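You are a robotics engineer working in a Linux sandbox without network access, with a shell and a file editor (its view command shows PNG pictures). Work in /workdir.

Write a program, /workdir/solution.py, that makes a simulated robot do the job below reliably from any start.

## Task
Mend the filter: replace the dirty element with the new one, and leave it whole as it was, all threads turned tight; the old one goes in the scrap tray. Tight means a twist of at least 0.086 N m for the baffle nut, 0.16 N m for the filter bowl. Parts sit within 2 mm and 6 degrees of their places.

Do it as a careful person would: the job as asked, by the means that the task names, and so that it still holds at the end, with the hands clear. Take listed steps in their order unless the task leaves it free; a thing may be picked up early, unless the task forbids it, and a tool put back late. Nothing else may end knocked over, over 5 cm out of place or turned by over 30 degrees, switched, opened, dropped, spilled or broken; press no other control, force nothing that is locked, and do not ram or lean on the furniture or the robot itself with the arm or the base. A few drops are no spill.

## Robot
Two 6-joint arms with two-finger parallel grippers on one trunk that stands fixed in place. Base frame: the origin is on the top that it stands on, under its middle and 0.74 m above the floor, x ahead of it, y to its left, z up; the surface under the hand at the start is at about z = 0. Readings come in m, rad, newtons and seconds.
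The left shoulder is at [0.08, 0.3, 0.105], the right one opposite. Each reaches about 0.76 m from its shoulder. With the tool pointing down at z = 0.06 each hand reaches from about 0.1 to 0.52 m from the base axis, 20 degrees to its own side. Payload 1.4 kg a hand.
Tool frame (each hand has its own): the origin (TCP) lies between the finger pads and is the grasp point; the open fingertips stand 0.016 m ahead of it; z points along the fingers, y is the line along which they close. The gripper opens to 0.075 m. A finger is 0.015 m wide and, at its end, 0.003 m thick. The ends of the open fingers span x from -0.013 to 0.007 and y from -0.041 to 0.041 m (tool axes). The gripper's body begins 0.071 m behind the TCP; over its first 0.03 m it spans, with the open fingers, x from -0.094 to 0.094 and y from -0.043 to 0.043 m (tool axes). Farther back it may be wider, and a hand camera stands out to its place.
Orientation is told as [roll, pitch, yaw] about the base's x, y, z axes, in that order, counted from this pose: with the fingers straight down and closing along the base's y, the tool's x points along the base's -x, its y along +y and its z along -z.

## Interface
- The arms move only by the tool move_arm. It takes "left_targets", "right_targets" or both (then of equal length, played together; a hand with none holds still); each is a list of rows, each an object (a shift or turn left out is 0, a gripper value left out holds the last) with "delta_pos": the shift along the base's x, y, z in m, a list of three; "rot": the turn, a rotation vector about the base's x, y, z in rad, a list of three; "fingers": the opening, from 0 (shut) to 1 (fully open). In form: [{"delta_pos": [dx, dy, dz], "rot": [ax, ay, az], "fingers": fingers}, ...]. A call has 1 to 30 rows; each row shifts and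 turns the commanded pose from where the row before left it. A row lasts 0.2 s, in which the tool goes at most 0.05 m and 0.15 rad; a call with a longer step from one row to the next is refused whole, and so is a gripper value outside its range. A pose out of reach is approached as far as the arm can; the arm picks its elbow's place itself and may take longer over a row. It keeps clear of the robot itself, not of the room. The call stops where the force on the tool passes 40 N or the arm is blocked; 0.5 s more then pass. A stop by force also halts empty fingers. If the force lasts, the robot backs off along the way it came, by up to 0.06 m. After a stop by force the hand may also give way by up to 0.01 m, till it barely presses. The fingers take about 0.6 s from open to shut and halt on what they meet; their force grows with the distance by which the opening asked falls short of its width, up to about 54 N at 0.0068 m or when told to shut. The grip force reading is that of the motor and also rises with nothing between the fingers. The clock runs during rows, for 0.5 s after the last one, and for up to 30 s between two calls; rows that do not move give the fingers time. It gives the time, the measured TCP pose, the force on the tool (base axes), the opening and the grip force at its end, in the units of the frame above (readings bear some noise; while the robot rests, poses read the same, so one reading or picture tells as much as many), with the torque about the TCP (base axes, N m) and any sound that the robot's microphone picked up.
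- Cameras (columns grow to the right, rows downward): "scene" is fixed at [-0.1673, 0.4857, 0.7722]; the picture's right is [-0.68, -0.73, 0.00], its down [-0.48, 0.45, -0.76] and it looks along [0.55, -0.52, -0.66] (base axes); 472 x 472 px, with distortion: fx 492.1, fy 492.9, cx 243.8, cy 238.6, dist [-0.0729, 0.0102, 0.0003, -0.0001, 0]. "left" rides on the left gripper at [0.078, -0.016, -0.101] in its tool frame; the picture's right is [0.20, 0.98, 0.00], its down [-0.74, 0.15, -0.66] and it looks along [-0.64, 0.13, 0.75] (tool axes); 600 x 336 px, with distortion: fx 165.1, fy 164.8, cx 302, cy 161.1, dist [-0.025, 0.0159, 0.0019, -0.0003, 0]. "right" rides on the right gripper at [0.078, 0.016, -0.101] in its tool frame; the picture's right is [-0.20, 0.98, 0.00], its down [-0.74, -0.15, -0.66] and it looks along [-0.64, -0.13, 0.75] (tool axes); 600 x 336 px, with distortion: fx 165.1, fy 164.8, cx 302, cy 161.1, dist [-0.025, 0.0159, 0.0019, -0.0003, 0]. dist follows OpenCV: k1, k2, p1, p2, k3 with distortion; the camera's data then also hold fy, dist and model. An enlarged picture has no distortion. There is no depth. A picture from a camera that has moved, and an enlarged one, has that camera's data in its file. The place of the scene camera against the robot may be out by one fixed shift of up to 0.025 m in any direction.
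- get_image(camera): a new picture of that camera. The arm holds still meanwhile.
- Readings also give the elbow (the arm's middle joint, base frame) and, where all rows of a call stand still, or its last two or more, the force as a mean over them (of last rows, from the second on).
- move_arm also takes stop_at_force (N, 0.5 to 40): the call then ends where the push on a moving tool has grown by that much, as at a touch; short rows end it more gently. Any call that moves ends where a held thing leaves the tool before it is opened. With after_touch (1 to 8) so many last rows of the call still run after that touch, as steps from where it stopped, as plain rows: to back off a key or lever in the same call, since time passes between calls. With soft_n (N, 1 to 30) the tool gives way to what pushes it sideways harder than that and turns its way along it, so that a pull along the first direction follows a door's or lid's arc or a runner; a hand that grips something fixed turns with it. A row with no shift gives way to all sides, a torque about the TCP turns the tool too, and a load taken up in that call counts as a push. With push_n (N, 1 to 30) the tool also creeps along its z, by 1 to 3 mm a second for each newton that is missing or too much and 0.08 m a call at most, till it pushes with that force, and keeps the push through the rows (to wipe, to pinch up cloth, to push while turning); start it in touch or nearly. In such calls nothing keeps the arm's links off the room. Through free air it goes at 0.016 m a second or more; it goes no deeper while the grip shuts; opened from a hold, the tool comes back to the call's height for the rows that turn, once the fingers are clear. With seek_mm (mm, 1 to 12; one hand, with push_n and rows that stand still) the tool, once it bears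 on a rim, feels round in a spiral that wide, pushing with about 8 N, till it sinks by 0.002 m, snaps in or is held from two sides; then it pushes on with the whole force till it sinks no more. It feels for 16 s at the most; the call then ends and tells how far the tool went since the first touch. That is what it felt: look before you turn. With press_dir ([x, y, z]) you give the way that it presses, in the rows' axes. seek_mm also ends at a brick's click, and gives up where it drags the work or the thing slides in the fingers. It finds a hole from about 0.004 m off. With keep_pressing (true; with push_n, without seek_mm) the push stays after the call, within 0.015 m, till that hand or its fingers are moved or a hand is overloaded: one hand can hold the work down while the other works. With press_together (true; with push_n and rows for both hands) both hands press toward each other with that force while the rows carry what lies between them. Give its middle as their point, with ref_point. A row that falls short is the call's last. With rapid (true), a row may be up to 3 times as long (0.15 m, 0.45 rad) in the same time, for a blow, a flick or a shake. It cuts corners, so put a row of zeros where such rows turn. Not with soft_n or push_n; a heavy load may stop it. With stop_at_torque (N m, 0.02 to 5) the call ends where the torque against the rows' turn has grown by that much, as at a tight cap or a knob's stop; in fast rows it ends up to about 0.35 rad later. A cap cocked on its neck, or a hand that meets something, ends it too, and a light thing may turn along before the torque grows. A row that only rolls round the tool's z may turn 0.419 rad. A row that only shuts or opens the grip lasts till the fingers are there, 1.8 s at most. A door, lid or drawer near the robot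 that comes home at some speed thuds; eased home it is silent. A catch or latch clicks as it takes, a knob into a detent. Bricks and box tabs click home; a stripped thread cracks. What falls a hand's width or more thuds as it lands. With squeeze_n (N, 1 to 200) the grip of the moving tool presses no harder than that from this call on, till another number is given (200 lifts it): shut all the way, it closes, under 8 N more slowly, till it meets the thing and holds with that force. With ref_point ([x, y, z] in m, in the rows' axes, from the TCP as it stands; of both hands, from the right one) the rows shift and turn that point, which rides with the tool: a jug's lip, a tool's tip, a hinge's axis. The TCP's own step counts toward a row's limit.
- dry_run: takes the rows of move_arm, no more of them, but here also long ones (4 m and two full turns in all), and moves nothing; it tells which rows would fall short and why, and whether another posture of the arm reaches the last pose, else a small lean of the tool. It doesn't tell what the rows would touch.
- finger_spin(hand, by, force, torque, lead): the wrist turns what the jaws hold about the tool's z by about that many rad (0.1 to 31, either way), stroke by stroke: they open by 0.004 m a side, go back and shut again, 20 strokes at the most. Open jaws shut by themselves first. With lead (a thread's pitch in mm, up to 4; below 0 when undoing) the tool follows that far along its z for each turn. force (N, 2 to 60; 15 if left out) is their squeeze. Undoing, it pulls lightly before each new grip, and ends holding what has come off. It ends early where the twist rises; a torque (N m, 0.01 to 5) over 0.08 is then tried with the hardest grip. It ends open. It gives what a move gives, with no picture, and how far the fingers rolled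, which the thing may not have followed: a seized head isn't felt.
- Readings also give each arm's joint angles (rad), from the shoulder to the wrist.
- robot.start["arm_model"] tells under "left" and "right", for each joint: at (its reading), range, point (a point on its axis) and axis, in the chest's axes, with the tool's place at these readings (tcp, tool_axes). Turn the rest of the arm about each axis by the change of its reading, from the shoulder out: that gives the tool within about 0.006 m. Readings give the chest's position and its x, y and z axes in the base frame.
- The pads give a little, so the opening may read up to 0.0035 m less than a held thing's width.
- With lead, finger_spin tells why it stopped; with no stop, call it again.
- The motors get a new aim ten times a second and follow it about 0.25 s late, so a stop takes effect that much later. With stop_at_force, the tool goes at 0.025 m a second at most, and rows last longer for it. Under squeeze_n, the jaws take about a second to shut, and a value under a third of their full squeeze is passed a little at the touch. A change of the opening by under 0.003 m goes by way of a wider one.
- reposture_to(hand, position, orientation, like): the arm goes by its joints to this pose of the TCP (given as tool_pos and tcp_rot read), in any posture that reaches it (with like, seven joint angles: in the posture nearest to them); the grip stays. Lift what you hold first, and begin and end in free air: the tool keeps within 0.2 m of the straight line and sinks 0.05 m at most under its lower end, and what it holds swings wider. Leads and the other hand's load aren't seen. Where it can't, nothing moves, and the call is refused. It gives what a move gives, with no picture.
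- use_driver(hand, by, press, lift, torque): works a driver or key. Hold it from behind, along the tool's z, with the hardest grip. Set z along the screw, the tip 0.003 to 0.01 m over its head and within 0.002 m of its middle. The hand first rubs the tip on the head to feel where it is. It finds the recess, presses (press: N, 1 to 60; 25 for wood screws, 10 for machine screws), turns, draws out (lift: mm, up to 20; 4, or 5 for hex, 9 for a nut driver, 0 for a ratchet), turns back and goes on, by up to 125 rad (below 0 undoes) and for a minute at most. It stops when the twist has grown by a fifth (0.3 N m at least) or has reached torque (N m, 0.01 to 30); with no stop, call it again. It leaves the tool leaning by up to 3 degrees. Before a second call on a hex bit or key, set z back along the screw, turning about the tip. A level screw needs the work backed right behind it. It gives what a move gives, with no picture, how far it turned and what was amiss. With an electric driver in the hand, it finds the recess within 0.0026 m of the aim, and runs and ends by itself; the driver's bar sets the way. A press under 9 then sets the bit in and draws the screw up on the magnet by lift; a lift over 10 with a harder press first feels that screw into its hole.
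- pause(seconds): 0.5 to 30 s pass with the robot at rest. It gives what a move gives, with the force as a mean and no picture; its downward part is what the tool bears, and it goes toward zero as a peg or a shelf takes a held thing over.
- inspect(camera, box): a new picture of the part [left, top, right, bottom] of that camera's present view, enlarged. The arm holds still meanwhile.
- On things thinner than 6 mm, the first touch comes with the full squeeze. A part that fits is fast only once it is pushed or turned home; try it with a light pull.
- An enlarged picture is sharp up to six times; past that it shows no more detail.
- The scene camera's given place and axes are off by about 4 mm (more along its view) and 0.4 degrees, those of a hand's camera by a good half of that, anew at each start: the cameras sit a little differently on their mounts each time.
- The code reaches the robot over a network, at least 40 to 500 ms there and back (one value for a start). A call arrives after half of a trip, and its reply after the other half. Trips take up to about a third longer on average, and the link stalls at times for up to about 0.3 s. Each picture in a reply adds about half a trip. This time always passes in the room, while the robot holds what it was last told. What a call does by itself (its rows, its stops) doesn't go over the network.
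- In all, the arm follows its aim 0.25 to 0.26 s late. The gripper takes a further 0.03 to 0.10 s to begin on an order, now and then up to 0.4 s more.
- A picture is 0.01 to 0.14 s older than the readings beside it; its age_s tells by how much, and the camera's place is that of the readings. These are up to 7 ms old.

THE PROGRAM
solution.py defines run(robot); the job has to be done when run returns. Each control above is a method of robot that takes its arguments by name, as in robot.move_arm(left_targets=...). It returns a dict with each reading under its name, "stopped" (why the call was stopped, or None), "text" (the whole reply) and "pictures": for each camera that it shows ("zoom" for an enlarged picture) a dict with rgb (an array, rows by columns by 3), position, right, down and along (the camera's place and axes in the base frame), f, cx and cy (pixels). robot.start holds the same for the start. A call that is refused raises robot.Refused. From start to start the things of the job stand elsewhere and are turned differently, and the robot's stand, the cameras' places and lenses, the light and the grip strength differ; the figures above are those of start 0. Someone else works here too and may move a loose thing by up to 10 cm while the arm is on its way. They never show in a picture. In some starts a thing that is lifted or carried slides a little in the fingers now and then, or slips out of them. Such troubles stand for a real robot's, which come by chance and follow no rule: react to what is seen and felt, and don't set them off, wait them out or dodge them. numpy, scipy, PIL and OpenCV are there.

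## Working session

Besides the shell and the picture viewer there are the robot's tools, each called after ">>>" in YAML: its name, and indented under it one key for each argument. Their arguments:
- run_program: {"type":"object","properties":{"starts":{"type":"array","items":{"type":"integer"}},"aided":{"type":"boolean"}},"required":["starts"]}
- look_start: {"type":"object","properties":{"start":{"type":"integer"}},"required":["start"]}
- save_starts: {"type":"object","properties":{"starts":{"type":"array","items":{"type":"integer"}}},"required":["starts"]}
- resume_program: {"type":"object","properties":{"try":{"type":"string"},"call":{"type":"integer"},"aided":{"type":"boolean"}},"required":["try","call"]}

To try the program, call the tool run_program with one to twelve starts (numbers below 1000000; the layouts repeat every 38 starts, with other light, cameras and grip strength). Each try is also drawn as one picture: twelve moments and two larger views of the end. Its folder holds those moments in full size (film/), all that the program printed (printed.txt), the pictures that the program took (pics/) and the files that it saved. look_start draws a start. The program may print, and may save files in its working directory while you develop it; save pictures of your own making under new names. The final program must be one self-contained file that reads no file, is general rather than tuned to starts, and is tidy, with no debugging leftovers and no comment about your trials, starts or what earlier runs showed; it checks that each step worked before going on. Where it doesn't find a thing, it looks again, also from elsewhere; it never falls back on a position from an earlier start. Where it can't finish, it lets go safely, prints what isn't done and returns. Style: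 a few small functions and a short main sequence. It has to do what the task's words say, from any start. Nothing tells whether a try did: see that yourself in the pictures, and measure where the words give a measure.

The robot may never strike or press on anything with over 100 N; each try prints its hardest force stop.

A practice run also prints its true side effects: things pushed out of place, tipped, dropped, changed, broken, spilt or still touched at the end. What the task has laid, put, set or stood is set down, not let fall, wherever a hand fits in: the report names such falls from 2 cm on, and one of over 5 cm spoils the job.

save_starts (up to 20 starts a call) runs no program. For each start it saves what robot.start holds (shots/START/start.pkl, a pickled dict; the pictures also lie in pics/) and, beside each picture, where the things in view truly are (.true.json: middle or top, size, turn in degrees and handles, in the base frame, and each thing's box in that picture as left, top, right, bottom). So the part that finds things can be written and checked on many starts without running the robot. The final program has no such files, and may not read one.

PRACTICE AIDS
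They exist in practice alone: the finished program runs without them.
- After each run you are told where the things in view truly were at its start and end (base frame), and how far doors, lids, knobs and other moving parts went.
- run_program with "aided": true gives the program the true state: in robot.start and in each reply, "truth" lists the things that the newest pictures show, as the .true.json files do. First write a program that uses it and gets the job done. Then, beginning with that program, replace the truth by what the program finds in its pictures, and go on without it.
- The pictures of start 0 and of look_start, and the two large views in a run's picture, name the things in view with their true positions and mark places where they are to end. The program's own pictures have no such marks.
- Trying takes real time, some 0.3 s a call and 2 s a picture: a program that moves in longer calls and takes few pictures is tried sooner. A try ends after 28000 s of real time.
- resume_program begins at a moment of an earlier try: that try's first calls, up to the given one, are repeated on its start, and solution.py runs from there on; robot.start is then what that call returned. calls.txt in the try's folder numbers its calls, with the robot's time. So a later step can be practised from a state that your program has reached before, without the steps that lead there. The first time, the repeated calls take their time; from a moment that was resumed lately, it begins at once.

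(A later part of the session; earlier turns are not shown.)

```bash
cd /workdir && sed -n 420,1000p job.py
```

```text
def best_fit(view, model, guesses, doubt, **options):
    return max((Fit(view, model, guess, doubt, **options) for guess in guesses), key=lambda fit: fit.score)


# One arm with its camera


class Arm:
    """Moves an arm by its true poses: those read, corrected by the errors that pictures of the filter have shown.

    The errors are offsets of the joints (6), their sag (3), the tool's misplacement (6) and the filter's place (3).
    """

    JOINTS = [0, 1, 3, 4, 5, 6]
    FRICTION = np.array([5, 9.5, 10, 7, 6.5, 7]) / 1000

    def __init__(self, robot, side):
        self.robot, self.side, self.reply, self.heard = robot, side, robot.start, ""
        model, chest = robot.start["arm_model"][side], np.array(robot.start["chest position"])
        self.home, self.range, points, axes = (np.array(model[key])[self.JOINTS] for key in ("at", "range", "point", "axis"))
        self.points, self.axes, self.base = points + chest, unit(axes), points[0] + chest
        self.tool = frame(model["tcp"] + chest, Rotation.from_matrix(np.array(model["tool_axes"]).T).as_matrix())
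        self.lens = View(robot.start["pictures"][side])
        self.mount, self.table = inv(self.tool) @ self.lens.T, None
        self.errors = np.zeros(18)
        self.doubt = np.diag(np.r_[0.03, [0.04] * 4, 0.06, [0.04] * 3, [0.003] * 3, [0.008] * 3, 0.03, 0.03, 0.2] ** 2)
        self.q, self.aim, self.drag = self.home, self.home, np.zeros(6)

    def chain(self, q):
        T, points, axes = np.eye(4), [], []
        for i in range(6):
            points.append(np.broadcast_to(T[..., :3, :3] @ self.points[i] + T[..., :3, 3], q.shape[:-1] + (3,)))
            axes.append(np.broadcast_to(T[..., :3, :3] @ self.axes[i], q.shape[:-1] + (3,)))
            R = turn((q[..., i] - self.home[i])[..., None] * self.axes[i])
            T = T @ frame(self.points[i] - R @ self.points[i], R)
        return T @ self.tool, np.stack(points, -2), np.stack(axes, -2)

    def read_pose(self, q):
        return self.chain(q)[0]

    def true_pose(self, q, errors=None):
        e = self.errors if errors is None else errors
        T, points, axes = self.chain(q)
        weight = T @ [-0.044, 0, -0.13, 1]
        sag = e[..., 6:9] * np.cross(axes, weight[..., None, :3] - points)[..., 1:4, 2]
        sag = np.concatenate([0 * sag[..., :1], sag, 0 * sag[..., :2]], -1)
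        return self.read_pose(q + e[..., :6] + sag) @ nudge(e[..., 9:15])

    @property
    def pose(self):
        return self.true_pose(self.q)

    def bearing(self, p):
        return np.arctan2(p[..., 1] - self.base[1], p[..., 0] - self.base[0])

    def posture(self, bearing, roll):
        """Joints that hold the hand high and near, looking down."""
        bearing, roll = np.broadcast_arrays(bearing * np.sign(self.axes[0, 2]), roll * np.sign(self.axes[5, 2]))
        return np.stack([bearing, *np.multiply.outer([-0.25, 1.75, 1.45, 1.57], np.ones(roll.shape)), roll], -1)

    def joints(self, T, q=None, pose=None):
        """Joints for these poses; not a number where there are none."""
        if q is None:
            bearing = self.bearing(T[..., :3, 3])
            q = self.posture(bearing, wrapped(yaw_of(T) - bearing))
        for _ in range(25):
            now, points, axes = self.chain(q)
            miss = step((pose or self.true_pose)(q), T)
            if abs(miss).max() < 2e-5:
                break
            J = np.concatenate([np.cross(axes, now[..., None, :3, 3] - points), axes], -1)
            dq = np.linalg.solve(J @ np.swapaxes(J, -1, -2) + 1e-4 * np.eye(6), J @ miss[..., None])[..., 0]
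            q = q + dq / np.maximum(1, abs(dq).max(-1, keepdims=True) / 0.5)
        return np.where(abs(miss).max(-1, keepdims=True) < 1e-3, q, np.nan)

    def slack(self, q):
        return np.nan_to_num(np.minimum(q - self.range[:, 0], self.range[:, 1] - q).min(-1), nan=-9)

    def reach(self, poses):
        """Joints for a row of poses, with the hand leaning outward by as little as the wrist needs."""
        axis = np.cross(unit((poses[:, :3, 3] - self.base) * [1, 1, 0]), Z)
        leans = turn(np.multiply.outer(np.arange(0, 1.2, 0.05), axis))
        q = self.joints(frame(poses[:, :3, 3], leans @ poses[:, :3, :3]))
        fits = self.slack(q) > 0.01
        if not fits.any(0).all():
            raise Setback("a place is out of reach")
        return q[fits.argmax(0), np.arange(len(poses))]

    def allowed(self, T):
        """Whether the robot would let the hand come down to this pose without meeting its own body."""
        way = [self.aim, self.posture(self.bearing(T[:3, 3]), 0.0), *self.reach(raised(T, np.array([0.1, 0.05, 0])))]
        return "fall short" not in self.robot.dry_run(**{self.side + "_targets": self.rows(way)})["text"]

    def rows(self, way):
        poses = self.read_pose(np.array(way))
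        return [{"delta_pos": d[:3].tolist(), "rot": d[3:].tolist()} for d in step(poses[:-1], poses[1:])]

    def reading(self, name):
        return self.reply[f"{self.side}_{name}"]

    def send(self, rows, **options):
        self.reply = self.robot.move_arm(**{self.side + "_targets": rows}, **options)
        self.heard += self.reply["text"].partition("heard")[2]
        R = Rotation.from_euler("xyz", self.reading("tcp_rot")).as_matrix() @ DOWN
        rough = np.array(self.reading("joint angles"))[self.JOINTS]
        self.q = self.joints(frame(self.reading("tool_pos"), R), rough, self.read_pose)
        if self.reply["stopped"]:
            self.aim, self.drag = self.q, np.zeros(6)
        return self.reply["stopped"]

    def follow(self, path, gap=None, bound=False, **options):
        """Run through joint positions, one a row, leading each joint by its friction; false if a twist ended it.

        A move that ends bound, in touch with something, leaves its push standing for the next one to take back.
        """
        if self.slack(path).min() < -0.02:
            raise Setback("a place is out of reach")
        last, limit = self.aim - self.FRICTION * self.drag, np.array([0.048, 0.147]) * (3 if options.get("rapid") else 1)
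        while len(path):
            aims = [self.aim]
            while len(path) and len(aims) < 28:
                self.drag = np.clip(self.drag + (path[0] - last) / 0.003, -1, 1)
                aim = path[0] + self.FRICTION * self.drag
                d = step(*self.read_pose(np.array([aims[-1], aim])))
                aims += list(np.linspace(aims[-1], aim, int(max(np.linalg.norm(d.reshape(2, 3), axis=1) / limit)) + 2)[1:])
                last, path = path[0], path[1:]
            rows = self.rows(aims)
            if gap is not None:
                rows[0]["fingers"] = min(gap / 0.075, 1.0)
            if stopped := self.send(rows, **options):
                if "stop_at_torque" in options:
                    return False
                raise Setback(stopped)
            self.aim = aims[-1] if bound else self.q + self.FRICTION * self.drag
        return True

    def straight(self, T, pace=0.02, **options):
        now = self.pose
        d = step(now, T)
        n = int(max(np.linalg.norm(d[:3]) / pace, np.linalg.norm(d[3:]) / 0.1)) + 1
        s = np.arange(1, n + 1)[:, None] / n
        self.follow(self.joints(frame(now[:3, 3] + s * d[:3], turn(s * d[3:]) @ now[:3, :3])), **options)

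    def settle(self, T, within=0.0008, tries=3, **options):
        for _ in range(tries):
            self.straight(T, **options)
            if span(self.pose[:3, 3], T[:3, 3]) < within:
                break

    def swing(self, stops, **options):
        """Go by the joints through these joint positions, at an even pace."""
        dense = np.vstack([np.linspace(a, b, 8) for a, b in zip([self.q, *stops], stops)])
        poses = self.read_pose(dense)
        sizes = np.linalg.norm(step(poses[:-1], poses[1:]).reshape(-1, 2, 3), axis=2)
        rows = np.r_[0, np.cumsum((sizes / [0.032, 0.12]).max(1))]
        at = np.linspace(0, rows[-1], int(rows[-1]) + 2)[1:]
        self.follow(np.transpose([np.interp(at, rows, joint) for joint in dense.T]), **options)

    def fingers(self, gap, **options):
        self.send([{"fingers": min(gap / 0.075, 1.0)}], **options)

    def look(self, at=None, radius=None):
        """A picture from the hand, whole or enlarged about a point, with the camera's corrected place."""
        self.lens.T = self.pose @ self.mount
        if at is None:
            picture = self.robot.get_image(camera=self.side)["pictures"][self.side]
        else:
            size = self.lens.size
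            half = np.clip(radius * self.lens.f[0] / carry(inv(self.lens.T), at)[2], 28, size[1] / 2) * size / size[1]
            middle = np.clip(self.lens.pixel(at), half, size - half)
            box = np.round(np.r_[middle - half, middle + half]).astype(int).tolist()
            picture = self.robot.inspect(camera=self.side, box=box)["pictures"]["zoom"]
        view = View(picture)
        view.T = self.lens.T
        view.table = self.table = view.table_tone() if self.table is None else self.table
        return view

    def find_mount(self):
        """Measure where the camera sits from the fingers in its picture."""
        view, gap = self.look(self.pose[:3, 3], 0.04), self.reading("finger_gap")
        fit = Fit(view, lambda eye: finger_edges(gap), self.pose, [0.003] * 3 + [1e-4] * 3, search=30)
        if fit.score > 0.5:
            self.mount = inv(fit.T) @ view.T
        return fit.score > 0.5

    def head(self, errors=None):
        """The filter's place."""
        e = self.errors if errors is None else errors
        return standing(e[..., 15:] * [1, 1, 0], e[..., 17])

    def calibrate(self, view, model, search=0, least=0.45):
        """Fit the filter in a fresh picture and correct the errors by it, as in a Kalman filter."""
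        def seen(errors):
            return inv(self.true_pose(self.q, errors) @ self.mount) @ self.head(errors)

        def slopes(errors):
            return offset(seen(errors), seen(errors + 1e-5 * np.eye(18))).T / 1e-5

        doubt = self.doubt + np.diag(np.r_[[0.002] * 6, [0] * 3, [0.0003] * 3, [0] * 6] ** 2)
        H = slopes(self.errors)
        fit = Fit(view, model, self.head(), H @ doubt @ H.T + np.diag([0.001] * 3 + [0.005] * 3) ** 2, search)
        if fit.score > least:
            measured, errors = inv(view.T) @ fit.T, self.errors
            noise = fit.cov + np.diag([0.0002] * 3 + [0.004] * 3) ** 2
            for _ in range(3):
                H = slopes(errors)
                gain = doubt @ H.T @ np.linalg.inv(H @ doubt @ H.T + noise)
                errors = self.errors + gain @ (offset(seen(errors), measured) + H @ (errors - self.errors))
            self.errors, self.doubt = errors, doubt - gain @ H @ doubt
        return fit.score > least

    def sight_filter(self):
        """Look for the filter by its red guard from where the hand is, and take its place from the picture."""
        for spot in self.look().spots(GUARD, 0.08)[:3]:
            view, model = self.look(spot - 0.03 * Z, 0.1), filter_edges(WHOLE)
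            guesses = standing(spot * [1, 1, 0], np.arange(8) * np.pi / 4)
            fit = best_fit(view, model, guesses, [0.02, 0.02, 0.02, 0.05, 0.05, 0.3], search=45, spread=8)
            if fit.score > 0.5:
                self.errors[15:] = *fit.T[:2, 3], yaw_of(fit.T)
                return self.calibrate(view, model, search=60)
        return False


# What stands in the way


def hand_points(gap):
    """Points on the outside of the hand, in the tool's frame."""
    finger = [(0.006, 0.003, 0.016), (-0.003, 0.003, 0.016), (-0.013, 0.006, 0), (-0.03, 0.01, -0.02), (-0.05, 0.015, -0.038),
              (-0.072, 0.018, -0.047), (-0.096, 0.02, -0.05), (0.006, 0.012, -0.02), (0.006, 0.028, -0.055)]
    fingers = [(x, s * (gap / 2 + y), z) for x, y, z in finger for s in (1, -1)]
    body = [(x, y, -0.06) for x in np.linspace(-0.094, 0.008, 5) for y in (-0.043, 0, 0.043)]
    camera = [(x, y, -0.09) for x in (0.04, 0.07, 0.1) for y in (-0.035, 0, 0.035)]
    return np.array(fingers + body + camera)


class Room:
    """A map of where bare table has been seen. Anything else is taken to rise steeply from its border."""

    CELL, CORNER = 0.005, np.array([-0.1, -0.9, 0])

    def __init__(self):
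        self.cells = self.CORNER + self.CELL * np.dstack([*np.indices((170, 360)), np.zeros((170, 360))])
        self.bare = np.zeros(self.cells.shape[:2], bool)
        self.margin = np.zeros(self.bare.shape)

    def note(self, view, head):
        uv = view.pixel(self.cells)
        seen = (view.shows("table", uv) | view.shows("yellow", uv)) & (span(self.cells, view.eye()) < 0.5)
        self.bare |= ndimage.binary_opening(seen, np.ones((3, 3)))
        unknown = ~self.bare & (self.cells[..., 0] > 0.12) & (span(self.cells, head) > 0.06)
        unknown = ndimage.binary_opening(unknown, np.ones((7, 7)))
        self.margin = self.CELL * (ndimage.distance_transform_edt(~unknown) - ndimage.distance_transform_edt(unknown))

    def clearance(self, P, posts):
        """Distance of points from the unknown and from upright cylinders, given as (foot, radius, height)."""
        cell = np.clip((P - self.CORNER)[..., :2] / self.CELL + 0.5, 0, np.array(self.bare.shape) - 1).astype(int)
        room = self.margin[cell[..., 0], cell[..., 1]] + np.maximum(P[..., 2] - 0.02, 0) / 2
        for foot, radius, height in posts:
            room = np.minimum(room, np.hypot(np.maximum(span(P, foot) - radius, 0), np.maximum(P[..., 2] - height, 0)))
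        return room


# The job

LOOKOUTS = [(0, 1.4), (0, 0), (0, -1.4), (-0.7, -0.7), (-0.7, 1.4), (0.7, 0.7), (0.7, -1.4), (1.1, 0), (-1.1, 0)]
SWEEP = 1.9  # a stroke rolls the hand from this far to one side to as far to the other
YAWS = np.linspace(-1.8, 1.8, 13)
OPENING = 0.026  # by how much the open fingers are wider than the part


class Job:
    def __init__(self, robot):
        self.arms = [Arm(robot, side) for side in ("left", "right")]
        self.arm, self.room = self.arms[0], Room()
        self.stack = dict(WHOLE)  # the parts on the filter, with the heights of their feet
        self.place = {}  # of the loose things
        self.load = self.held = None  # the part in the hand, and its pose in the tool's frame

    @property
    def axis(self):
        return self.arm.head()[:3, 3]

    @property
    def top(self):
        return max([STUD_TOP] + [z + part.height for part, z in self.stack.items()])

    @property
    def roll(self):
        return wrapped(yaw_of(self.arm.pose) - self.arm.bearing(self.axis))

    @property
    def foot(self):
        return (self.arm.pose @ self.held)[:3, 3]

    def over(self, z, roll):
        """The hand's pose that brings the foot of its part onto the filter's axis, rolled from straight ahead."""
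        return carrying(self.held, self.axis + np.multiply.outer(z, Z), self.arm.bearing(self.axis) + roll)

    # Finding the way

    def posts(self, without=None):
        posts = [(np.zeros(3), 0.065, 1), (self.axis, 0.04, 0.045)] + [(arm.base, 0.04, 0.13) for arm in self.arms]
        posts += [(arm.pose[:3, 3], 0.07, 1) for arm in self.arms if arm is not self.arm]
        if without is not self.stack:
            posts += [(self.axis, max([0.005] + [part.radius for part in self.stack]), self.top)]
        for thing, T in self.place.items():
            if thing is TRAY:
                posts += [(p, 0.002, TRAY.height) for p in carry(T, tray_edges(np.zeros(3))[::3, :3])]
            elif thing is not without:
                posts.append((T[:3, 3], thing.radius, thing.height))
        return posts

    def choose(self, poses, cost, gap, lift, without=None):
        """The index of the cheapest of these poses that the arm reaches, also lifted, with room around the hand."""
        arm = self.arm
        slack = arm.slack(arm.joints(np.array([poses, raised(poses, lift)]))).min(0)
        room = self.room.clearance(carry(poses, hand_points(gap)), self.posts(without)).min(-1)
        cost = cost + 150 * np.maximum(0.02 - room, 0) + 10 * np.maximum(0.08 - slack, 0)
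        fair = np.argwhere((slack > 0.02) & (room > 0.003))
        for index in sorted(map(tuple, fair), key=cost.__getitem__)[:40]:
            if arm.allowed(poses[index]):
                return index
        raise Setback("the hand has no room or does not reach")

    def travel(self, goal, gap=None):
        """Go up, across over everything, and down to a pose."""
        arm, now = self.arm, self.arm.pose
        hang = (np.linalg.norm(self.held[:3, 3]) + 0.005 if self.load else 0.016)
        level = max(self.top + hang + 0.015, goal[2, 3]) if span(now[:3, 3], goal[:3, 3]) > 0.015 else goal[2, 3]
        up = arm.reach(raised(now, np.linspace(0, level - now[2, 3], 4)[1:])) if now[2, 3] < level else arm.q[None]
        down = arm.reach(raised(goal, np.linspace(level - goal[2, 3], 0, 4)))
        s = np.linspace(0, 1, 9)[1:-1, None]
        ways = up[-1] + s * (down[0] - up[-1]) - np.multiply.outer([0, 0.1, 0.2, 0.3], np.sin(np.pi * s) * np.eye(6)[1])
        points = np.vstack([hand_points(arm.reading("finger_gap")), hang * Z])
        room = self.room.clearance(carry(arm.true_pose(ways), points), self.posts()).min((1, 2))
        arm.swing([*up, *ways[np.minimum(room, 0.012).argmax()], *down], gap=gap)

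    # Looking

    def choose_arm(self):
        for arm in self.arms:
            arm.swing([arm.q - 0.25 * np.eye(6)[1]])
        for bearing, roll in LOOKOUTS:
            near = {}
            for arm in self.arms:
                arm.swing([arm.posture(bearing, -roll * np.sign(arm.base[1]))], gap=0.075)
                if arm.sight_filter() and span(arm.head()[:3, 3], arm.base) < 0.42:
                    near[arm] = span(arm.head()[:3, 3], arm.base)
            if near:
                return min(near, key=near.get)
        raise Setback("the filter is not to be seen")

    def measure_arm(self):
        """Picture the filter from several sides to learn the arm's errors."""
        arm, good = self.arm, 0
        for height, roll, tilt in [(0.19, 0, 0.3), (0.17, 1.5, 0), (0.17, 0, 0.55), (0.17, -1.5, 0)] * 2:
            arm.swing(arm.reach(hand_pose(self.axis + height * Z, arm.bearing(self.axis) + roll, tilt)[None]))
            good += self.see_filter(search=60, radius=0.085) or arm.sight_filter()
            if good == 4:
                return
        raise Setback("the filter cannot be measured")

    def survey(self):
        self.arm = arm = self.choose_arm()
        for idle in set(self.arms) - {arm}:
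            idle.swing([idle.posture(0, 0)])
        for bearing, roll in LOOKOUTS:
            if arm.find_mount():
                break
            arm.swing([arm.posture(bearing, roll)])
        self.measure_arm()
        views = []
        for bearing, roll in ((-0.9, -1.0), (-0.9, 0.6), (0, -1.4), (0.9, -0.6), (0.9, 1.0), (0, 1.4)):
            arm.swing([arm.posture(bearing, roll)])
            views.append((arm.q, arm.look()))
            if views[-1][1].holds(views[-1][1].pixel(self.axis)):
                self.see_filter(search=45, radius=0.085)
        for q, view in views:
            view.T = arm.true_pose(q) @ arm.mount
            self.room.note(view, self.axis)
        self.search([NEW, TRAY])

    def search(self, things):
        """Look from here and then from one lookout after another, mapping the table, until these things are found."""
        for bearing, roll in LOOKOUTS + LOOKOUTS[:1]:
            view = self.arm.look()
            self.room.note(view, self.axis)
            for thing in list(things):
                spots = [spot for spot in view.spots(thing, thing.height / 2) if span(spot, self.axis) > 0.045]
                if any(self.recognise(thing, spot * [1, 1, 0]) for spot in spots[:3]):
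                    things.remove(thing)
            if not things:
                return
            self.travel(self.arm.true_pose(self.arm.posture(bearing, roll)))
        raise Setback(f"the {things[0].name} is not to be seen")

    def recognise(self, thing, foot):
        """Measure a loose thing that should stand about there; false if it does not."""
        view = self.arm.look(foot + thing.height / 2 * Z, max(thing.radius, thing.height / 2) + 0.035)
        yaws = np.arange(6) * np.pi / 6 if thing is TRAY else [yaw_of(self.place.get(thing, np.eye(4)))]
        doubt = [0.008, 0.008, 0.003, 0.01, 0.01, 0.3 if thing is TRAY else 1e-4]
        fit = best_fit(view, thing.edges, standing(foot, yaws), doubt, search=54)
        found = fit.score > 0.5 and view.shows(thing.colour, fit.inside).mean() > 0.2
        if found:
            self.place[thing] = standing(fit.T[:3, 3], yaw_of(fit.T))
        return found

    def see_filter(self, search=0, radius=0.065):
        arm, whole = self.arm, filter_edges(self.stack)

        def model(eye):
            if not self.load:
                return whole(eye)
            return past_cylinder(whole(eye), eye, self.load.radius + 0.001, 0, self.load.height, load)

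        load = inv(arm.head()) @ arm.pose @ self.held if self.load else None
        return arm.calibrate(arm.look(self.axis + 0.04 * Z, radius), model, search)

    def check_grip(self):
        if abs(self.arm.reading("finger_gap") - self.load.width) > 0.003:
            raise Setback(f"the {self.load.name} is not in the fingers as it should be")

    def see_load(self):
        """Measure how the part sits in the fingers."""
        self.check_grip()
        part, guess = self.load, self.arm.pose @ self.held
        view = self.arm.look(carry(guess, part.height / 2 * Z), part.height / 2 + 0.025)
        axes = np.kron(np.eye(2), self.held[:3, :3].T)
        doubt = axes @ np.diag([0.003, 0.0005, 0.003, 0.01, 0.06, 0.01]) ** 2 @ axes.T
        fit = Fit(view, part.edges, guess, doubt, search=36)
        if fit.score > 0.4:
            self.held = inv(self.arm.pose) @ fit.T

    # Taking and putting

    def grip(self, part):
        self.arm.fingers(0, squeeze_n=part.squeeze)
        self.load = part
        self.check_grip()

    def release(self):
        self.arm.fingers(self.load.width + OPENING)
        self.load = None

    def rise(self, height):
        self.arm.swing(self.arm.reach(raised(self.arm.pose, np.linspace(0, height, 4)[1:])))

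    def pick_up(self, part):
        arm, gap, hover = self.arm, part.width + OPENING, part.height - part.grip + 0.035
        tilts = part.tilt + np.array([0, 0.2, 0.4, -0.3, -0.5])[:, None]
        for _ in range(3):
            foot = self.place[part][:3, 3]
            poses = carrying(part.held(tilts), foot, arm.bearing(foot) + YAWS)
            grasp = poses[self.choose(poses, 4 * abs(tilts - part.tilt) + 0.3 * abs(YAWS), gap, 0.02, without=part)]
            self.travel(raised(grasp, hover), gap)
            if self.recognise(part, foot):
                break
            self.search([part])
        else:
            raise Setback(f"the {part.name} does not stay in one place")
        grasp[:3, 3] += self.place[part][:3, 3] - foot
        arm.straight(raised(grasp, hover - 0.02))
        arm.settle(grasp, within=0.0015, tries=2, pace=0.01)
        self.held = inv(grasp) @ self.place[part]
        self.grip(part)
        del self.place[part]

    def take_off(self, part):
        arm, ahead, foot = self.arm, self.arm.bearing(self.axis), self.axis + self.stack[part] * Z
        rolls = np.array([-SWEEP]) if part.turns else YAWS
        tilts = part.tilt + np.array([0] if part.turns else [0, 0.15, 0.3])[:, None]
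        clear = max([STUD_TOP] + [z + inner.height for inner, z in self.stack.items() if inner is not part]) + 0.005
        poses, gap = carrying(part.held(tilts), foot, ahead + rolls), part.width + OPENING
        grasp = poses[self.choose(poses, 2 * tilts + 0.5 * abs(rolls), gap, clear - foot[2], without=self.stack)]
        self.held, roll = inv(grasp) @ standing(foot), wrapped(yaw_of(grasp) - ahead)
        self.travel(raised(grasp, self.top + 0.025 - grasp[2, 3]), gap)
        self.see_filter(search=24)
        arm.settle(self.over(foot[2], roll), within=0.0015, tries=2, pace=0.012)
        self.grip(part)
        if part.turns:
            self.unscrew(part)
        arm.straight(self.over(clear, self.roll), pace=0.008)
        self.check_grip()
        del self.stack[part]

    def bring(self, feet, cost):
        """Carry the part to just over the best of these spots; gives that spot and the hand's yaw."""
        yaws = self.arm.bearing(feet)[:, None] + YAWS
        poses = carrying(self.held, feet[:, None], yaws)
        best = self.choose(poses, cost[:, None] + 0.3 * abs(YAWS), self.load.width + OPENING, 0.02)
        self.travel(raised(poses[best], 0.045))
        return feet[best[0]], yaws[best]

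    def set_down(self, foot, yaw):
        arm, part = self.arm, self.load
        self.see_load()
        arm.swing(arm.reach(raised(carrying(self.held, foot, yaw), np.array([0.03, 0.012]))))
        arm.straight(carrying(self.held, foot - 0.005 * Z, yaw), pace=0.004, bound=True)
        if self.foot[2] > foot[2] + 0.006:
            raise Setback(f"something lies under the {part.name}")
        self.place[part] = standing([*self.foot[:2], foot[2]], yaw_of(arm.pose @ self.held))
        self.release()
        self.rise(part.height - part.grip + 0.035)
        if not self.recognise(part, self.place[part][:3, 3]):
            raise Setback(f"the {part.name} does not stand where it was put")

    def park(self, part):
        feet = self.room.cells[::4, ::4].reshape(-1, 3)
        room, stretch = self.room.clearance(feet, self.posts()), abs(span(feet, self.arm.base) - 0.27)
        fair = (room > part.radius + 0.02) & (stretch < 0.09) & (feet[:, 0] > 0.14) & (span(feet, self.axis) > 0.11)
        fair &= span(feet, self.place[TRAY][:3, 3]) > TRAY.radius
        cost = (30 * np.maximum(0.08 - room, 0) + 2 * span(feet, self.axis) + 3 * stretch)[fair]
        best = cost.argsort()[:12]
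        self.set_down(*self.bring(feet[fair][best], cost[best]))

    def scrap(self, part):
        inside = np.array([(x, y, TRAY_FLOOR) for x in (-0.018, 0, 0.018) for y in (-0.01, 0, 0.01)])
        for _ in range(3):
            tray = self.place[TRAY]
            foot, yaw = self.bring(carry(tray, inside), 30 * span(inside, np.zeros(3)))
            if self.recognise(TRAY, tray[:3, 3]):
                return self.set_down(foot + self.place[TRAY][:3, 3] - tray[:3, 3], yaw)
            self.search([TRAY])
        raise Setback("the tray does not stay in one place")

    # Threads and seats

    def stroke(self, z, roll, **options):
        """Roll the hand about the filter's axis, easing in and out."""
        start = self.roll
        s = (1 - np.cos(np.linspace(0, np.pi, int(abs(roll - start) / 0.27) + 2)[1:])) / 2
        return self.arm.follow(self.arm.joints(self.over(z, start + s * (roll - start))), rapid=True, **options)

    def regrip(self, part, roll):
        self.release()
        self.held = part.held()
        self.stroke(self.stack[part], roll)
        if span(self.foot, self.axis) > 0.0015:
            self.arm.straight(self.over(self.stack[part], roll))
        self.grip(part)

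    def comes_off(self):
        """Pull lightly; a part that its thread holds is let down again."""
        before = self.arm.pose
        self.arm.straight(raised(before, 0.007), pace=0.004, bound=True)
        if self.arm.pose[2, 3] - before[2, 3] > 0.004:
            return True
        self.arm.straight(before)
        return False

    def unscrew(self, part):
        for _ in range(2 * part.turns + 4):
            self.stack[part] = min(self.stack[part] + part.pitch * SWEEP / np.pi, part.seat + part.turns * part.pitch)
            self.stroke(self.stack[part], SWEEP)
            if self.comes_off():
                return
            self.regrip(part, -SWEEP)
        raise Setback(f"the {part.name} does not come off")

    def tighten(self, part):
        """Turn on in small steps; true once the twist has read tight twice running."""
        count = 0
        for roll in np.arange(self.roll, -SWEEP - 0.1, -0.06)[1:9]:
            self.arm.follow(self.arm.joints(self.over(self.stack[part], roll))[None], bound=True)
            count = count + 1 if self.arm.reading("moment")[2] > part.twist else 0
            if count == 2:
                return True
        return False

    def screw_home(self, part):
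        turned = 2 * SWEEP
        for _ in range(2 * part.turns + 4):
            self.regrip(part, SWEEP)
            self.stack[part] = max(self.stack[part] - part.pitch * SWEEP / np.pi, part.seat)
            easy = self.stroke(self.stack[part], -SWEEP, bound=True, stop_at_torque=0.6 * part.twist)
            tight = not easy and self.tighten(part)
            turned += SWEEP - self.roll
            if tight and turned > 0.75 * 2 * np.pi * part.turns:
```

```bash
cd /workdir && cat wrap.py && cat sheet.py && cat solution.py && ls runs | tail -20
```

```text
"""dev wrapper: logging, overlays, checkpoints"""
import sys,os,pickle,time,functools,traceback
sys.path.insert(0,'/workdir')
import numpy as np, cv2
import job as J
np.set_printoptions(linewidth=220,suppress=True,precision=3)
S=dict(n=0,truth={},job=None,k=0,t=0,depth=0,views=[])
LOG=open('log.txt','w')
def log(*a):
    print(f"[{S['n']} {S['t']:.0f}]",*a,file=LOG,flush=True)
class Count:
    def __init__(s,robot): s._r=robot;s.start=robot.start;s.Refused=robot.Refused;note(robot.start)
    def __getattr__(s,k):
        f=getattr(s._r,k)
        def g(**kw):
            S['n']+=1;r=f(**kw);note(r)
            if r.get('stopped'): log('  STOP',r['stopped'][:110])
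            if 'short' in r['text']: log('  SHORT',k,r['text'][r['text'].find('short')-30:][:150].replace('\n',' '))
            if 'heard' in r['text']: log('  HEARD',r['text'].partition('heard')[2][:60].split('\n')[0])
            return r
        return g
def note(r):
    S['t']=r.get('t',S['t'])
    for t in r.get('truth',[]):
        if 'centre' in t: S['truth'][t['name']]=(t['centre'],t['yaw'],t['tilt'],S['n'])
def tr(thing): return S['truth'].get(thing.name)
def mm(v): return (np.asarray(v)*1000).round(1).tolist()
_V=J.View.__init__
def vinit(self,picture,*a):
    _V(self,picture,*a);self.rgb=picture['rgb'];self.n=S['n']
J.View.__init__=vinit
def overlay(view,model,T,k=1.5):
    im=cv2.resize(view.rgb,None,fx=k,fy=k,interpolation=cv2.INTER_CUBIC)
    e=model(view.eye(T));uv,al,out=J.drawn(view,e,T);m,w=J.nearest_edges(view,uv,al,out,e[:,9].astype(int),.7)
    for u,o,ww in zip(uv,m,w):
        if abs(u).max()<5000: cv2.circle(im,tuple(np.round((u+.5)*k-.5).astype(int).tolist()),1,(0,255,0) if ww>.4 and abs(o)<1 else (255,0,255),-1)
    return im
def report(view,model,guess,fit,tag):
    d=J.offset(guess,fit.T)
    log(f'  fit {tag} {fit.score:.2f} d',mm(fit.T[:3,3]-guess[:3,3]),np.degrees(d[3:]).round(1).tolist())
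    os.makedirs('ov',exist_ok=True);cv2.imwrite(f'ov/{view.n:03d}_{tag}.jpg',overlay(view,model,fit.T)[...,::-1])
_F=J.Fit.__init__
def finit(self,view,model,guess,*a,**k):
    _F(self,view,model,guess,*a,**k);self.guess=guess
    if not S.get('quiet'): report(view,model,guess,self,sys._getframe(1).f_code.co_name)
J.Fit.__init__=finit
_B=J.best_fit
def bfit(view,model,*a,**k):
    S['quiet']=1;f=_B(view,model,*a,**k);S['quiet']=0;report(view,model,f.guess,f,sys._getframe(1).f_code.co_name);return f
J.best_fit=bfit
_L=J.Arm.look
def look(self,*a,**k):
    v=_L(self,*a,**k);S['views'].append((v.n,self.side,v.T,v.table,self.pose));return v
J.Arm.look=look
def state(j):
    a=j.arm;r=a.reply;T=a.pose;s=f"tcp {mm(T[:3,3])} roll {j.roll:.2f} lean {np.degrees(np.arccos(-T[2,2])):.0f} gap {a.reading('finger_gap')} F {a.reading('wrist_force')} Mz {a.reading('moment')[2]}"
    if j.load: s+=f" foot-axis {mm(j.foot-j.axis)}"
    return s
def traced(cls,name,full=True):
    f=getattr(cls,name)
    @functools.wraps(f)
    def g(self,*a,**k):
        args=[x.name for x in a if isinstance(x,J.Thing)]
        try: r=f(self,*a,**k)
        except J.Setback as e:
            if not hasattr(e,'seen'): e.seen=1;log('SETBACK in',name,e,state(self))
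            raise
        things=[x for x in a if isinstance(x,J.Thing)] or ([self.load] if self.load else [])
        extra=''
        if name in('recognise','see_load','check_seat') and things:
            t=things[0];T=self.arm.pose@self.held if name=='see_load' else self.place.get(t)
            extra=f"est {None if T is None else mm(J.carry(T,t.height/2*J.Z))} true {tr(t)}"
            if name=='see_load': extra+=f" held {mm(self.held[:3,3])} {np.degrees(self.held[:2,2]).round(1).tolist()}"
        log(name,*args,'' if r is None or not isinstance(r,(bool,np.bool_)) else bool(r),state(self) if full else '',extra)
        return r
    setattr(cls,name,g)
for n in 'travel grip comes_off tighten enters press_home stroke pick_up take_off set_down recover'.split():
    if hasattr(J.Job,n): traced(J.Job,n)
for n in 'recognise see_load check_seat search'.split(): traced(J.Job,n,False)
def draw_map(j,name):
    r=j.room;im=np.zeros(r.bare.shape+(3,),np.uint8);im[r.bare]=(90,60,30);im[r.margin<0]=(60,60,160);im[~r.bare&(r.margin>=0)]=(120,120,120)
    im=cv2.resize(im,None,fx=2,fy=2,interpolation=cv2.INTER_NEAREST)
    px=lambda p:tuple(int(v) for v in ((np.asarray(p)-r.CORNER)[1::-1]/r.CELL*2+1))
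    for p,rad,h in j.posts(): cv2.circle(im,px(p),max(1,int(rad/r.CELL*2)),(0,255,255),1)
    for n,(c,yaw,*_) in S['truth'].items():
        cv2.circle(im,px(c),2,(0,255,0),-1)
        if 'leaflet' in n:
            R=J.turn(np.radians(yaw)*J.Z);cv2.polylines(im,[np.array([px(c+R@[x,y,0]) for x,y in((.21,.0965),(-.21,.0965),(-.21,-.0965),(.21,-.0965))])],True,(0,255,0))
    cv2.imwrite(name,im[::-1,::-1])
def checkpoint(j,name):
    rs=[a.robot for a in j.arms]
    for a in j.arms: a.robot=None
    pickle.dump((j,S['n'],S['truth']),open(f'ck_{name}.pkl','wb'))
    for a,r in zip(j.arms,rs): a.robot=r
J.Thing.__reduce__=lambda s:(thing_named,(s.name,))
def thing_named(n): return next(t for t in (J.GUARD,J.BOWL,J.NUT,J.OLD,J.NEW,J.TRAY) if t.name==n)
def go(robot,first=0,last=99,ck=None,hook=None):
    robot=Count(robot)
    if ck:
        j,S['n'],S['truth']=pickle.load(open(ck,'rb'))
        for a in j.arms: a.robot=robot
    else: j=J.Job(robot)
    S['job']=j
    try:
        for i,(name,act) in list(enumerate(J.steps(j)))[first:last]:
            log('=== STEP',i,name);checkpoint(j,i)
            if hook: hook(j,i)
            act();draw_map(j,'map.png')
            if i==0: log('side',j.arm.side,'axis',mm(j.axis),'true',tr(J.GUARD))
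        checkpoint(j,'end')
        if last>9: j.withdraw()
        print('DONE t',round(S['t']),'calls',S['n'])
    except Exception as e:
        log(traceback.format_exc());print('FAILED',repr(e)[:200],'t',round(S['t']),'call',S['n'])
    pickle.dump(S['views'],open('views.pkl','wb'))
import sys
from PIL import Image, ImageDraw
def sheet(files,out,cols=3,scale=1.0):
    ims=[Image.open(f).convert('RGB') for f in files]
    ims=[i.resize((int(i.width*scale),int(i.height*scale)),Image.LANCZOS) for i in ims]
    w=max(i.width for i in ims);h=max(i.height for i in ims)
    rows=(len(ims)+cols-1)//cols
    W=Image.new('RGB',(w*cols,h*rows))
    for j,i in enumerate(ims):
        W.paste(i,(w*(j%cols),h*(j//cols)))
        ImageDraw.Draw(W).text((w*(j%cols)+3,h*(j//cols)+3),files[j].split('/')[-1],fill=(255,255,0))
    W.save(out)
if __name__=='__main__':
    sheet(sys.argv[4:],sys.argv[1],int(sys.argv[2]),float(sys.argv[3]))
import sys; sys.path.insert(0,'/workdir')
import wrap
def run(robot):
    wrap.go(robot)
017_start31
018_start31
019_start12
019_start17
019_start20
019_start22
019_start25
019_start29
019_start33
019_start34
019_start37
019_start4
019_start6
019_start9
020_start12
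020_start17
020_start22
020_start29
020_start37
020_start4
```

```bash
cd /workdir && sed -n 1000,1120p job.py; cat runs/020_start17/log.txt | cut -c1-260 | tail -70
```

```text
            if tight and turned > 0.75 * 2 * np.pi * part.turns:
                self.stack[part] = part.seat
                return
            if tight:
                raise Setback(f"the {part.name} jams before it is home")
        raise Setback(f"the {part.name} does not get tight")

    def press_home(self, part):
        self.arm.heard = ""
        for depth in (0.005, 0.01, 0.015) if part is GUARD else (0.004,):
            self.arm.straight(self.over(part.seat - depth, self.roll), pace=0.005, bound=True)
            if "snap" in self.arm.heard:
                break
        if self.foot[2] > part.seat + 0.004:
            raise Setback(f"the {part.name} does not go down to its seat")
        self.stack[part] = part.seat

    def enters(self, part, roll, aside):
        """Lower the part onto the filter; true if it has gone on, or its thread has caught."""
        self.arm.settle(frame(aside) @ self.over(part.mouth + 0.004, roll), pace=0.012)
        self.arm.straight(frame(aside) @ self.over(part.mouth - 0.009, roll), pace=0.003, bound=True)
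        self.check_grip()
        if not part.turns:
            return self.foot[2] < part.mouth - 0.005
        self.stroke(self.foot[2] - 0.004, -SWEEP, bound=True)
        if self.comes_off():
            return False
        self.stack[part] = part.seat + (part.turns - SWEEP / np.pi) * part.pitch
        return True

    def mount(self, part):
        hover, rolls = self.top + 0.01, np.array([SWEEP]) if part.turns else YAWS
        if not part.turns:
            rolls = np.r_[rolls, wrapped(yaw_of(inv(self.held)) - self.arm.bearing(self.axis))]
        poses = self.over(part.seat, rolls)
        cost = abs(yaw_of(poses @ self.held)) if part is GUARD else abs(rolls)
        roll = rolls[self.choose(poses, cost, part.width + OPENING, hover - part.seat, without=self.stack)]
        for attempt in range(6):
            self.travel(self.over(hover, roll))
            self.see_load()
            self.see_filter(search=24)
            if self.enters(part, roll, turn(2.4 * attempt * Z) @ (0.0004 * attempt * X)):
                break
        else:
            raise Setback(f"the {part.name} does not go on")
        (self.screw_home if part.turns else self.press_home)(part)
        self.release()
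        self.rise(self.top + 0.025 - self.arm.pose[2, 3])
        self.check_seat(part)

    def check_seat(self, part):
        self.see_filter(search=24)
        seat = self.arm.head() @ frame(part.seat * Z)
        view = self.arm.look(carry(seat, part.height / 2 * Z), part.height / 2 + 0.025)
        fit = Fit(view, part.edges, seat, [0.001, 0.001, 0.004, 0.01, 0.01, 1e-4], search=24)
        if fit.score < 0.35 or fit.T[2, 3] > part.seat + 0.004:
            raise Setback(f"the {part.name} is not seen in its seat")

    # Whole steps

    def recover(self, part):
        """Get the hand free and clear after a setback, standing down what it still holds."""
        if self.load and part not in self.stack and self.arm.reading("finger_gap") > part.width - 0.003:
            self.rise(0.04)
            self.park(part)
        else:
            self.load = None
            self.arm.fingers(part.width + OPENING)
            self.rise(0.05)

    def move(self, part, deliver):
        """Take a part from where it is and deliver it, starting over after a setback."""
        for attempt in range(5):
            try:
                if attempt:
                    self.recover(part)
                if part not in self.stack and part not in self.place:
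                    self.search([part])
                (self.take_off if part in self.stack else self.pick_up)(part)
                return deliver(part)
            except Setback as setback:
                print(f"Setback with the {part.name}: {setback}")
        raise Setback(f"too many setbacks with the {part.name}")

    def withdraw(self):
        if self.load:
            self.recover(self.load)
        self.travel(self.arm.true_pose(self.arm.posture(0, 0)))


def steps(job):
    return [
        ("find the filter, the new element and the scrap tray", job.survey),
        ("take off the bowl guard", lambda: job.move(GUARD, job.park)),
        ("unscrew the filter bowl", lambda: job.move(BOWL, job.park)),
        ("unscrew the baffle nut", lambda: job.move(NUT, job.park)),
        ("put the dirty element in the scrap tray", lambda: job.move(OLD, job.scrap)),
        ("put on the new element", lambda: job.move(NEW, job.mount)),
        ("screw the baffle nut tight", lambda: job.move(NUT, job.mount)),
        ("screw the filter bowl tight", lambda: job.move(BOWL, job.mount)),
        ("put on the bowl guard", lambda: job.move(GUARD, job.mount)),
    ]


def run(robot):
    job = Job(robot)
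    todo = steps(job)
    try:
        while todo:
            todo[0][1]()
            todo.pop(0)
        print("The filter is mended.")
    except (Setback, robot.Refused) as why:
        print(f"Stopped: {why}. Not done: " + "; ".join(name for name, _ in todo) + ".")
    try:
        job.withdraw()
    except (Setback, robot.Refused) as why:
        print(f"The hand could not withdraw: {why}")
[522 652] recognise filter bowl False  est [302.0, 197.6, 41.2] true ([0.288, 0.2, 0.042], -167.0, 0, 522)
[523 658] travel  tcp [153.1, 114.2, 186.3] roll -0.39 lean 13 gap 0.0691 F [0.4, 1.4, 0.3] Mz -0.08 
[525 658]   fit recognise 0.71 d [43.8, 0.1, -0.3] [-0.3, -0.2, 0.0]
[525 658] recognise filter bowl True  est [302.6, 198.1, 41.7] true ([0.288, 0.2, 0.042], -167.0, 0, 525)
[525 658] search   
[527 661] travel  tcp [304.1, 199.8, 123.0] roll 0.42 lean 1 gap 0.0691 F [-0.4, -1.3, 1.9] Mz -0.03 
[528 661]   fit recognise 0.50 d [-1.8, 2.8, -1.0] [0.1, 0.1, 0.0]
[528 661] recognise filter bowl False  est [302.6, 198.1, 41.7] true ([0.288, 0.2, 0.042], -167.0, 0, 528)
[530 661]   fit recognise 0.17 d [5.3, 15.3, -0.1] [-0.2, -0.1, 0.0]
[530 661] recognise filter bowl False  est [302.6, 198.1, 41.7] true ([0.288, 0.2, 0.042], -167.0, 0, 530)
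[531 667] travel  tcp [301.6, 253.2, 204.0] roll 2.12 lean 15 gap 0.0691 F [0.2, -0.6, -0.1] Mz -0.05 
[533 667]   fit recognise 0.07 d [9.8, 16.1, 2.0] [-0.1, -0.0, -0.0]
[533 667] recognise filter bowl False  est [302.6, 198.1, 41.7] true ([0.288, 0.2, 0.042], -167.0, 0, 533)
[534 667]   fit recognise 0.18 d [0.5, 9.7, 2.4] [-0.2, 0.0, 0.0]
[534 667] recognise filter bowl False  est [302.6, 198.1, 41.7] true ([0.288, 0.2, 0.042], -167.0, 0, 534)
[535 671] travel  tcp [270.9, 301.0, 192.1] roll 0.73 lean 14 gap 0.0691 F [0.9, -1.3, 0.5] Mz 0.06 
[537 671]   fit recognise 0.30 d [-3.3, -4.3, -0.2] [-0.0, 0.3, 0.0]
[537 671] recognise filter bowl False  est [302.6, 198.1, 41.7] true ([0.288, 0.2, 0.042], -167.0, 0, 537)
[538 671]   fit recognise 0.22 d [-1.4, -17.3, -3.6] [-0.0, -0.0, 0.0]
[538 671] recognise filter bowl False  est [302.6, 198.1, 41.7] true ([0.288, 0.2, 0.042], -167.0, 0, 538)
[539 671]   fit recognise 0.17 d [16.8, 19.0, 4.2] [-0.1, -0.1, -0.0]
[539 671] recognise filter bowl False  est [302.6, 198.1, 41.7] true ([0.288, 0.2, 0.042], -167.0, 0, 539)
[540 676] travel  tcp [309.0, 342.8, 205.8] roll -0.67 lean 15 gap 0.0691 F [2.0, -0.9, 1.5] Mz 0.06 
[542 678] travel  tcp [246.8, 178.3, 194.3] roll -0.66 lean 14 gap 0.0691 F [-2.3, 0.4, -2.9] Mz -0.02 
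[544 678]   fit recognise 0.16 d [-5.4, -18.1, 1.1] [0.1, 0.1, -0.0]
[544 678] recognise filter bowl False  est [302.6, 198.1, 41.7] true ([0.288, 0.2, 0.042], -167.0, 0, 544)
[545 684] travel  tcp [217.8, 108.7, 204.8] roll 1.43 lean 14 gap 0.0691 F [-0.4, 1.1, -0.1] Mz -0.05 
[547 684]   fit recognise 0.18 d [-2.2, -10.5, -2.3] [-0.1, 0.0, 0.0]
[547 684] recognise filter bowl False  est [302.6, 198.1, 41.7] true ([0.288, 0.2, 0.042], -167.0, 0, 547)
[548 684]   fit recognise 0.06 d [7.2, 4.9, 0.7] [-0.1, 0.0, 0.0]
[548 684] recognise filter bowl False  est [302.6, 198.1, 41.7] true ([0.288, 0.2, 0.042], -167.0, 0, 548)
[549 684]   fit recognise 0.04 d [-2.9, 3.2, -1.0] [0.1, -0.0, -0.0]
[549 684] recognise filter bowl False  est [302.6, 198.1, 41.7] true ([0.288, 0.2, 0.042], -167.0, 0, 549)
[550 688] travel  tcp [243.2, 416.8, 194.0] roll 2.12 lean 14 gap 0.0691 F [0.9, 0.3, 1.2] Mz 0.1 
[552 688]   fit recognise 0.28 d [-2.2, 0.1, -1.0] [0.2, -0.3, 0.0]
[552 688] recognise filter bowl False  est [302.6, 198.1, 41.7] true ([0.288, 0.2, 0.042], -167.0, 0, 552)
[553 688]   fit recognise 0.11 d [13.4, 25.1, 3.1] [-0.0, 0.0, -0.0]
[553 688] recognise filter bowl False  est [302.6, 198.1, 41.7] true ([0.288, 0.2, 0.042], -167.0, 0, 553)
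[554 688]   fit recognise 0.12 d [-11.6, 5.8, 3.7] [0.0, -0.0, 0.0]
[554 688] recognise filter bowl False  est [302.6, 198.1, 41.7] true ([0.288, 0.2, 0.042], -167.0, 0, 554)
[555 694] travel  tcp [225.3, 492.1, 205.0] roll 0.03 lean 14 gap 0.0691 F [-0.4, 0.4, 0.5] Mz 0.06 
[557 694]   fit recognise 0.25 d [-1.4, 1.7, -0.2] [-0.0, -0.1, -0.0]
[557 694] recognise filter bowl False  est [302.6, 198.1, 41.7] true ([0.288, 0.2, 0.042], -167.0, 0, 557)
[558 694]   fit recognise 0.27 d [11.5, 1.5, 1.7] [0.1, 0.1, 0.0]
[558 694] recognise filter bowl False  est [302.6, 198.1, 41.7] true ([0.288, 0.2, 0.042], -167.0, 0, 558)
[559 694]   fit recognise 0.23 d [-3.3, -8.9, -0.6] [0.1, 0.1, 0.0]
[559 694] recognise filter bowl False  est [302.6, 198.1, 41.7] true ([0.288, 0.2, 0.042], -167.0, 0, 559)
[560 700] travel  tcp [153.4, 487.2, 196.2] roll 1.83 lean 15 gap 0.0691 F [1.5, 1.4, 3.9] Mz -0.08 
[562 700]   fit recognise 0.26 d [-6.1, -6.2, -0.4] [0.1, 0.1, 0.0]
[562 700] recognise filter bowl False  est [302.6, 198.1, 41.7] true ([0.288, 0.2, 0.042], -167.0, 0, 562)
[563 700]   fit recognise 0.23 d [-3.0, 0.7, -0.2] [-0.1, -0.2, -0.0]
[563 700] recognise filter bowl False  est [302.6, 198.1, 41.7] true ([0.288, 0.2, 0.042], -167.0, 0, 563)
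[564 700]   fit recognise 0.07 d [21.0, 6.2, -0.0] [-0.1, 0.1, -0.0]
[564 700] recognise filter bowl False  est [302.6, 198.1, 41.7] true ([0.288, 0.2, 0.042], -167.0, 0, 564)
[565 706] travel  tcp [155.4, 115.7, 188.5] roll -0.38 lean 13 gap 0.0691 F [0.0, 3.2, -3.8] Mz -0.09 
[567 706]   fit recognise 0.72 d [43.3, -0.5, -0.6] [-0.4, -0.2, 0.0]
[567 706] recognise filter bowl True  est [302.5, 197.4, 41.4] true ([0.288, 0.2, 0.042], -167.0, 0, 567)
[567 706] search   
[567 706] SETBACK in pick_up the filter bowl does not stay in one place tcp [155.4, 115.7, 188.5] roll -0.38 lean 13 gap 0.0691 F [0.0, 3.2, -3.8] Mz -0.09
[567 706] Traceback (most recent call last):
  File "/workdir/wrap.py", line 108, in go
    act();draw_map(j,'map.png')
    ~~~^^
  File "/workdir/job.py", line 1094, in <lambda>
    ("unscrew the filter bowl", lambda: job.move(BOWL, job.park)),
                                        ~~~~~~~~^^^^^^^^^^^^^^^^
  File "/workdir/job.py", line 1082, in move
    raise Setback(f"too many setbacks with the {part.name}")
job.Setback: too many setbacks with the filter bowl
```

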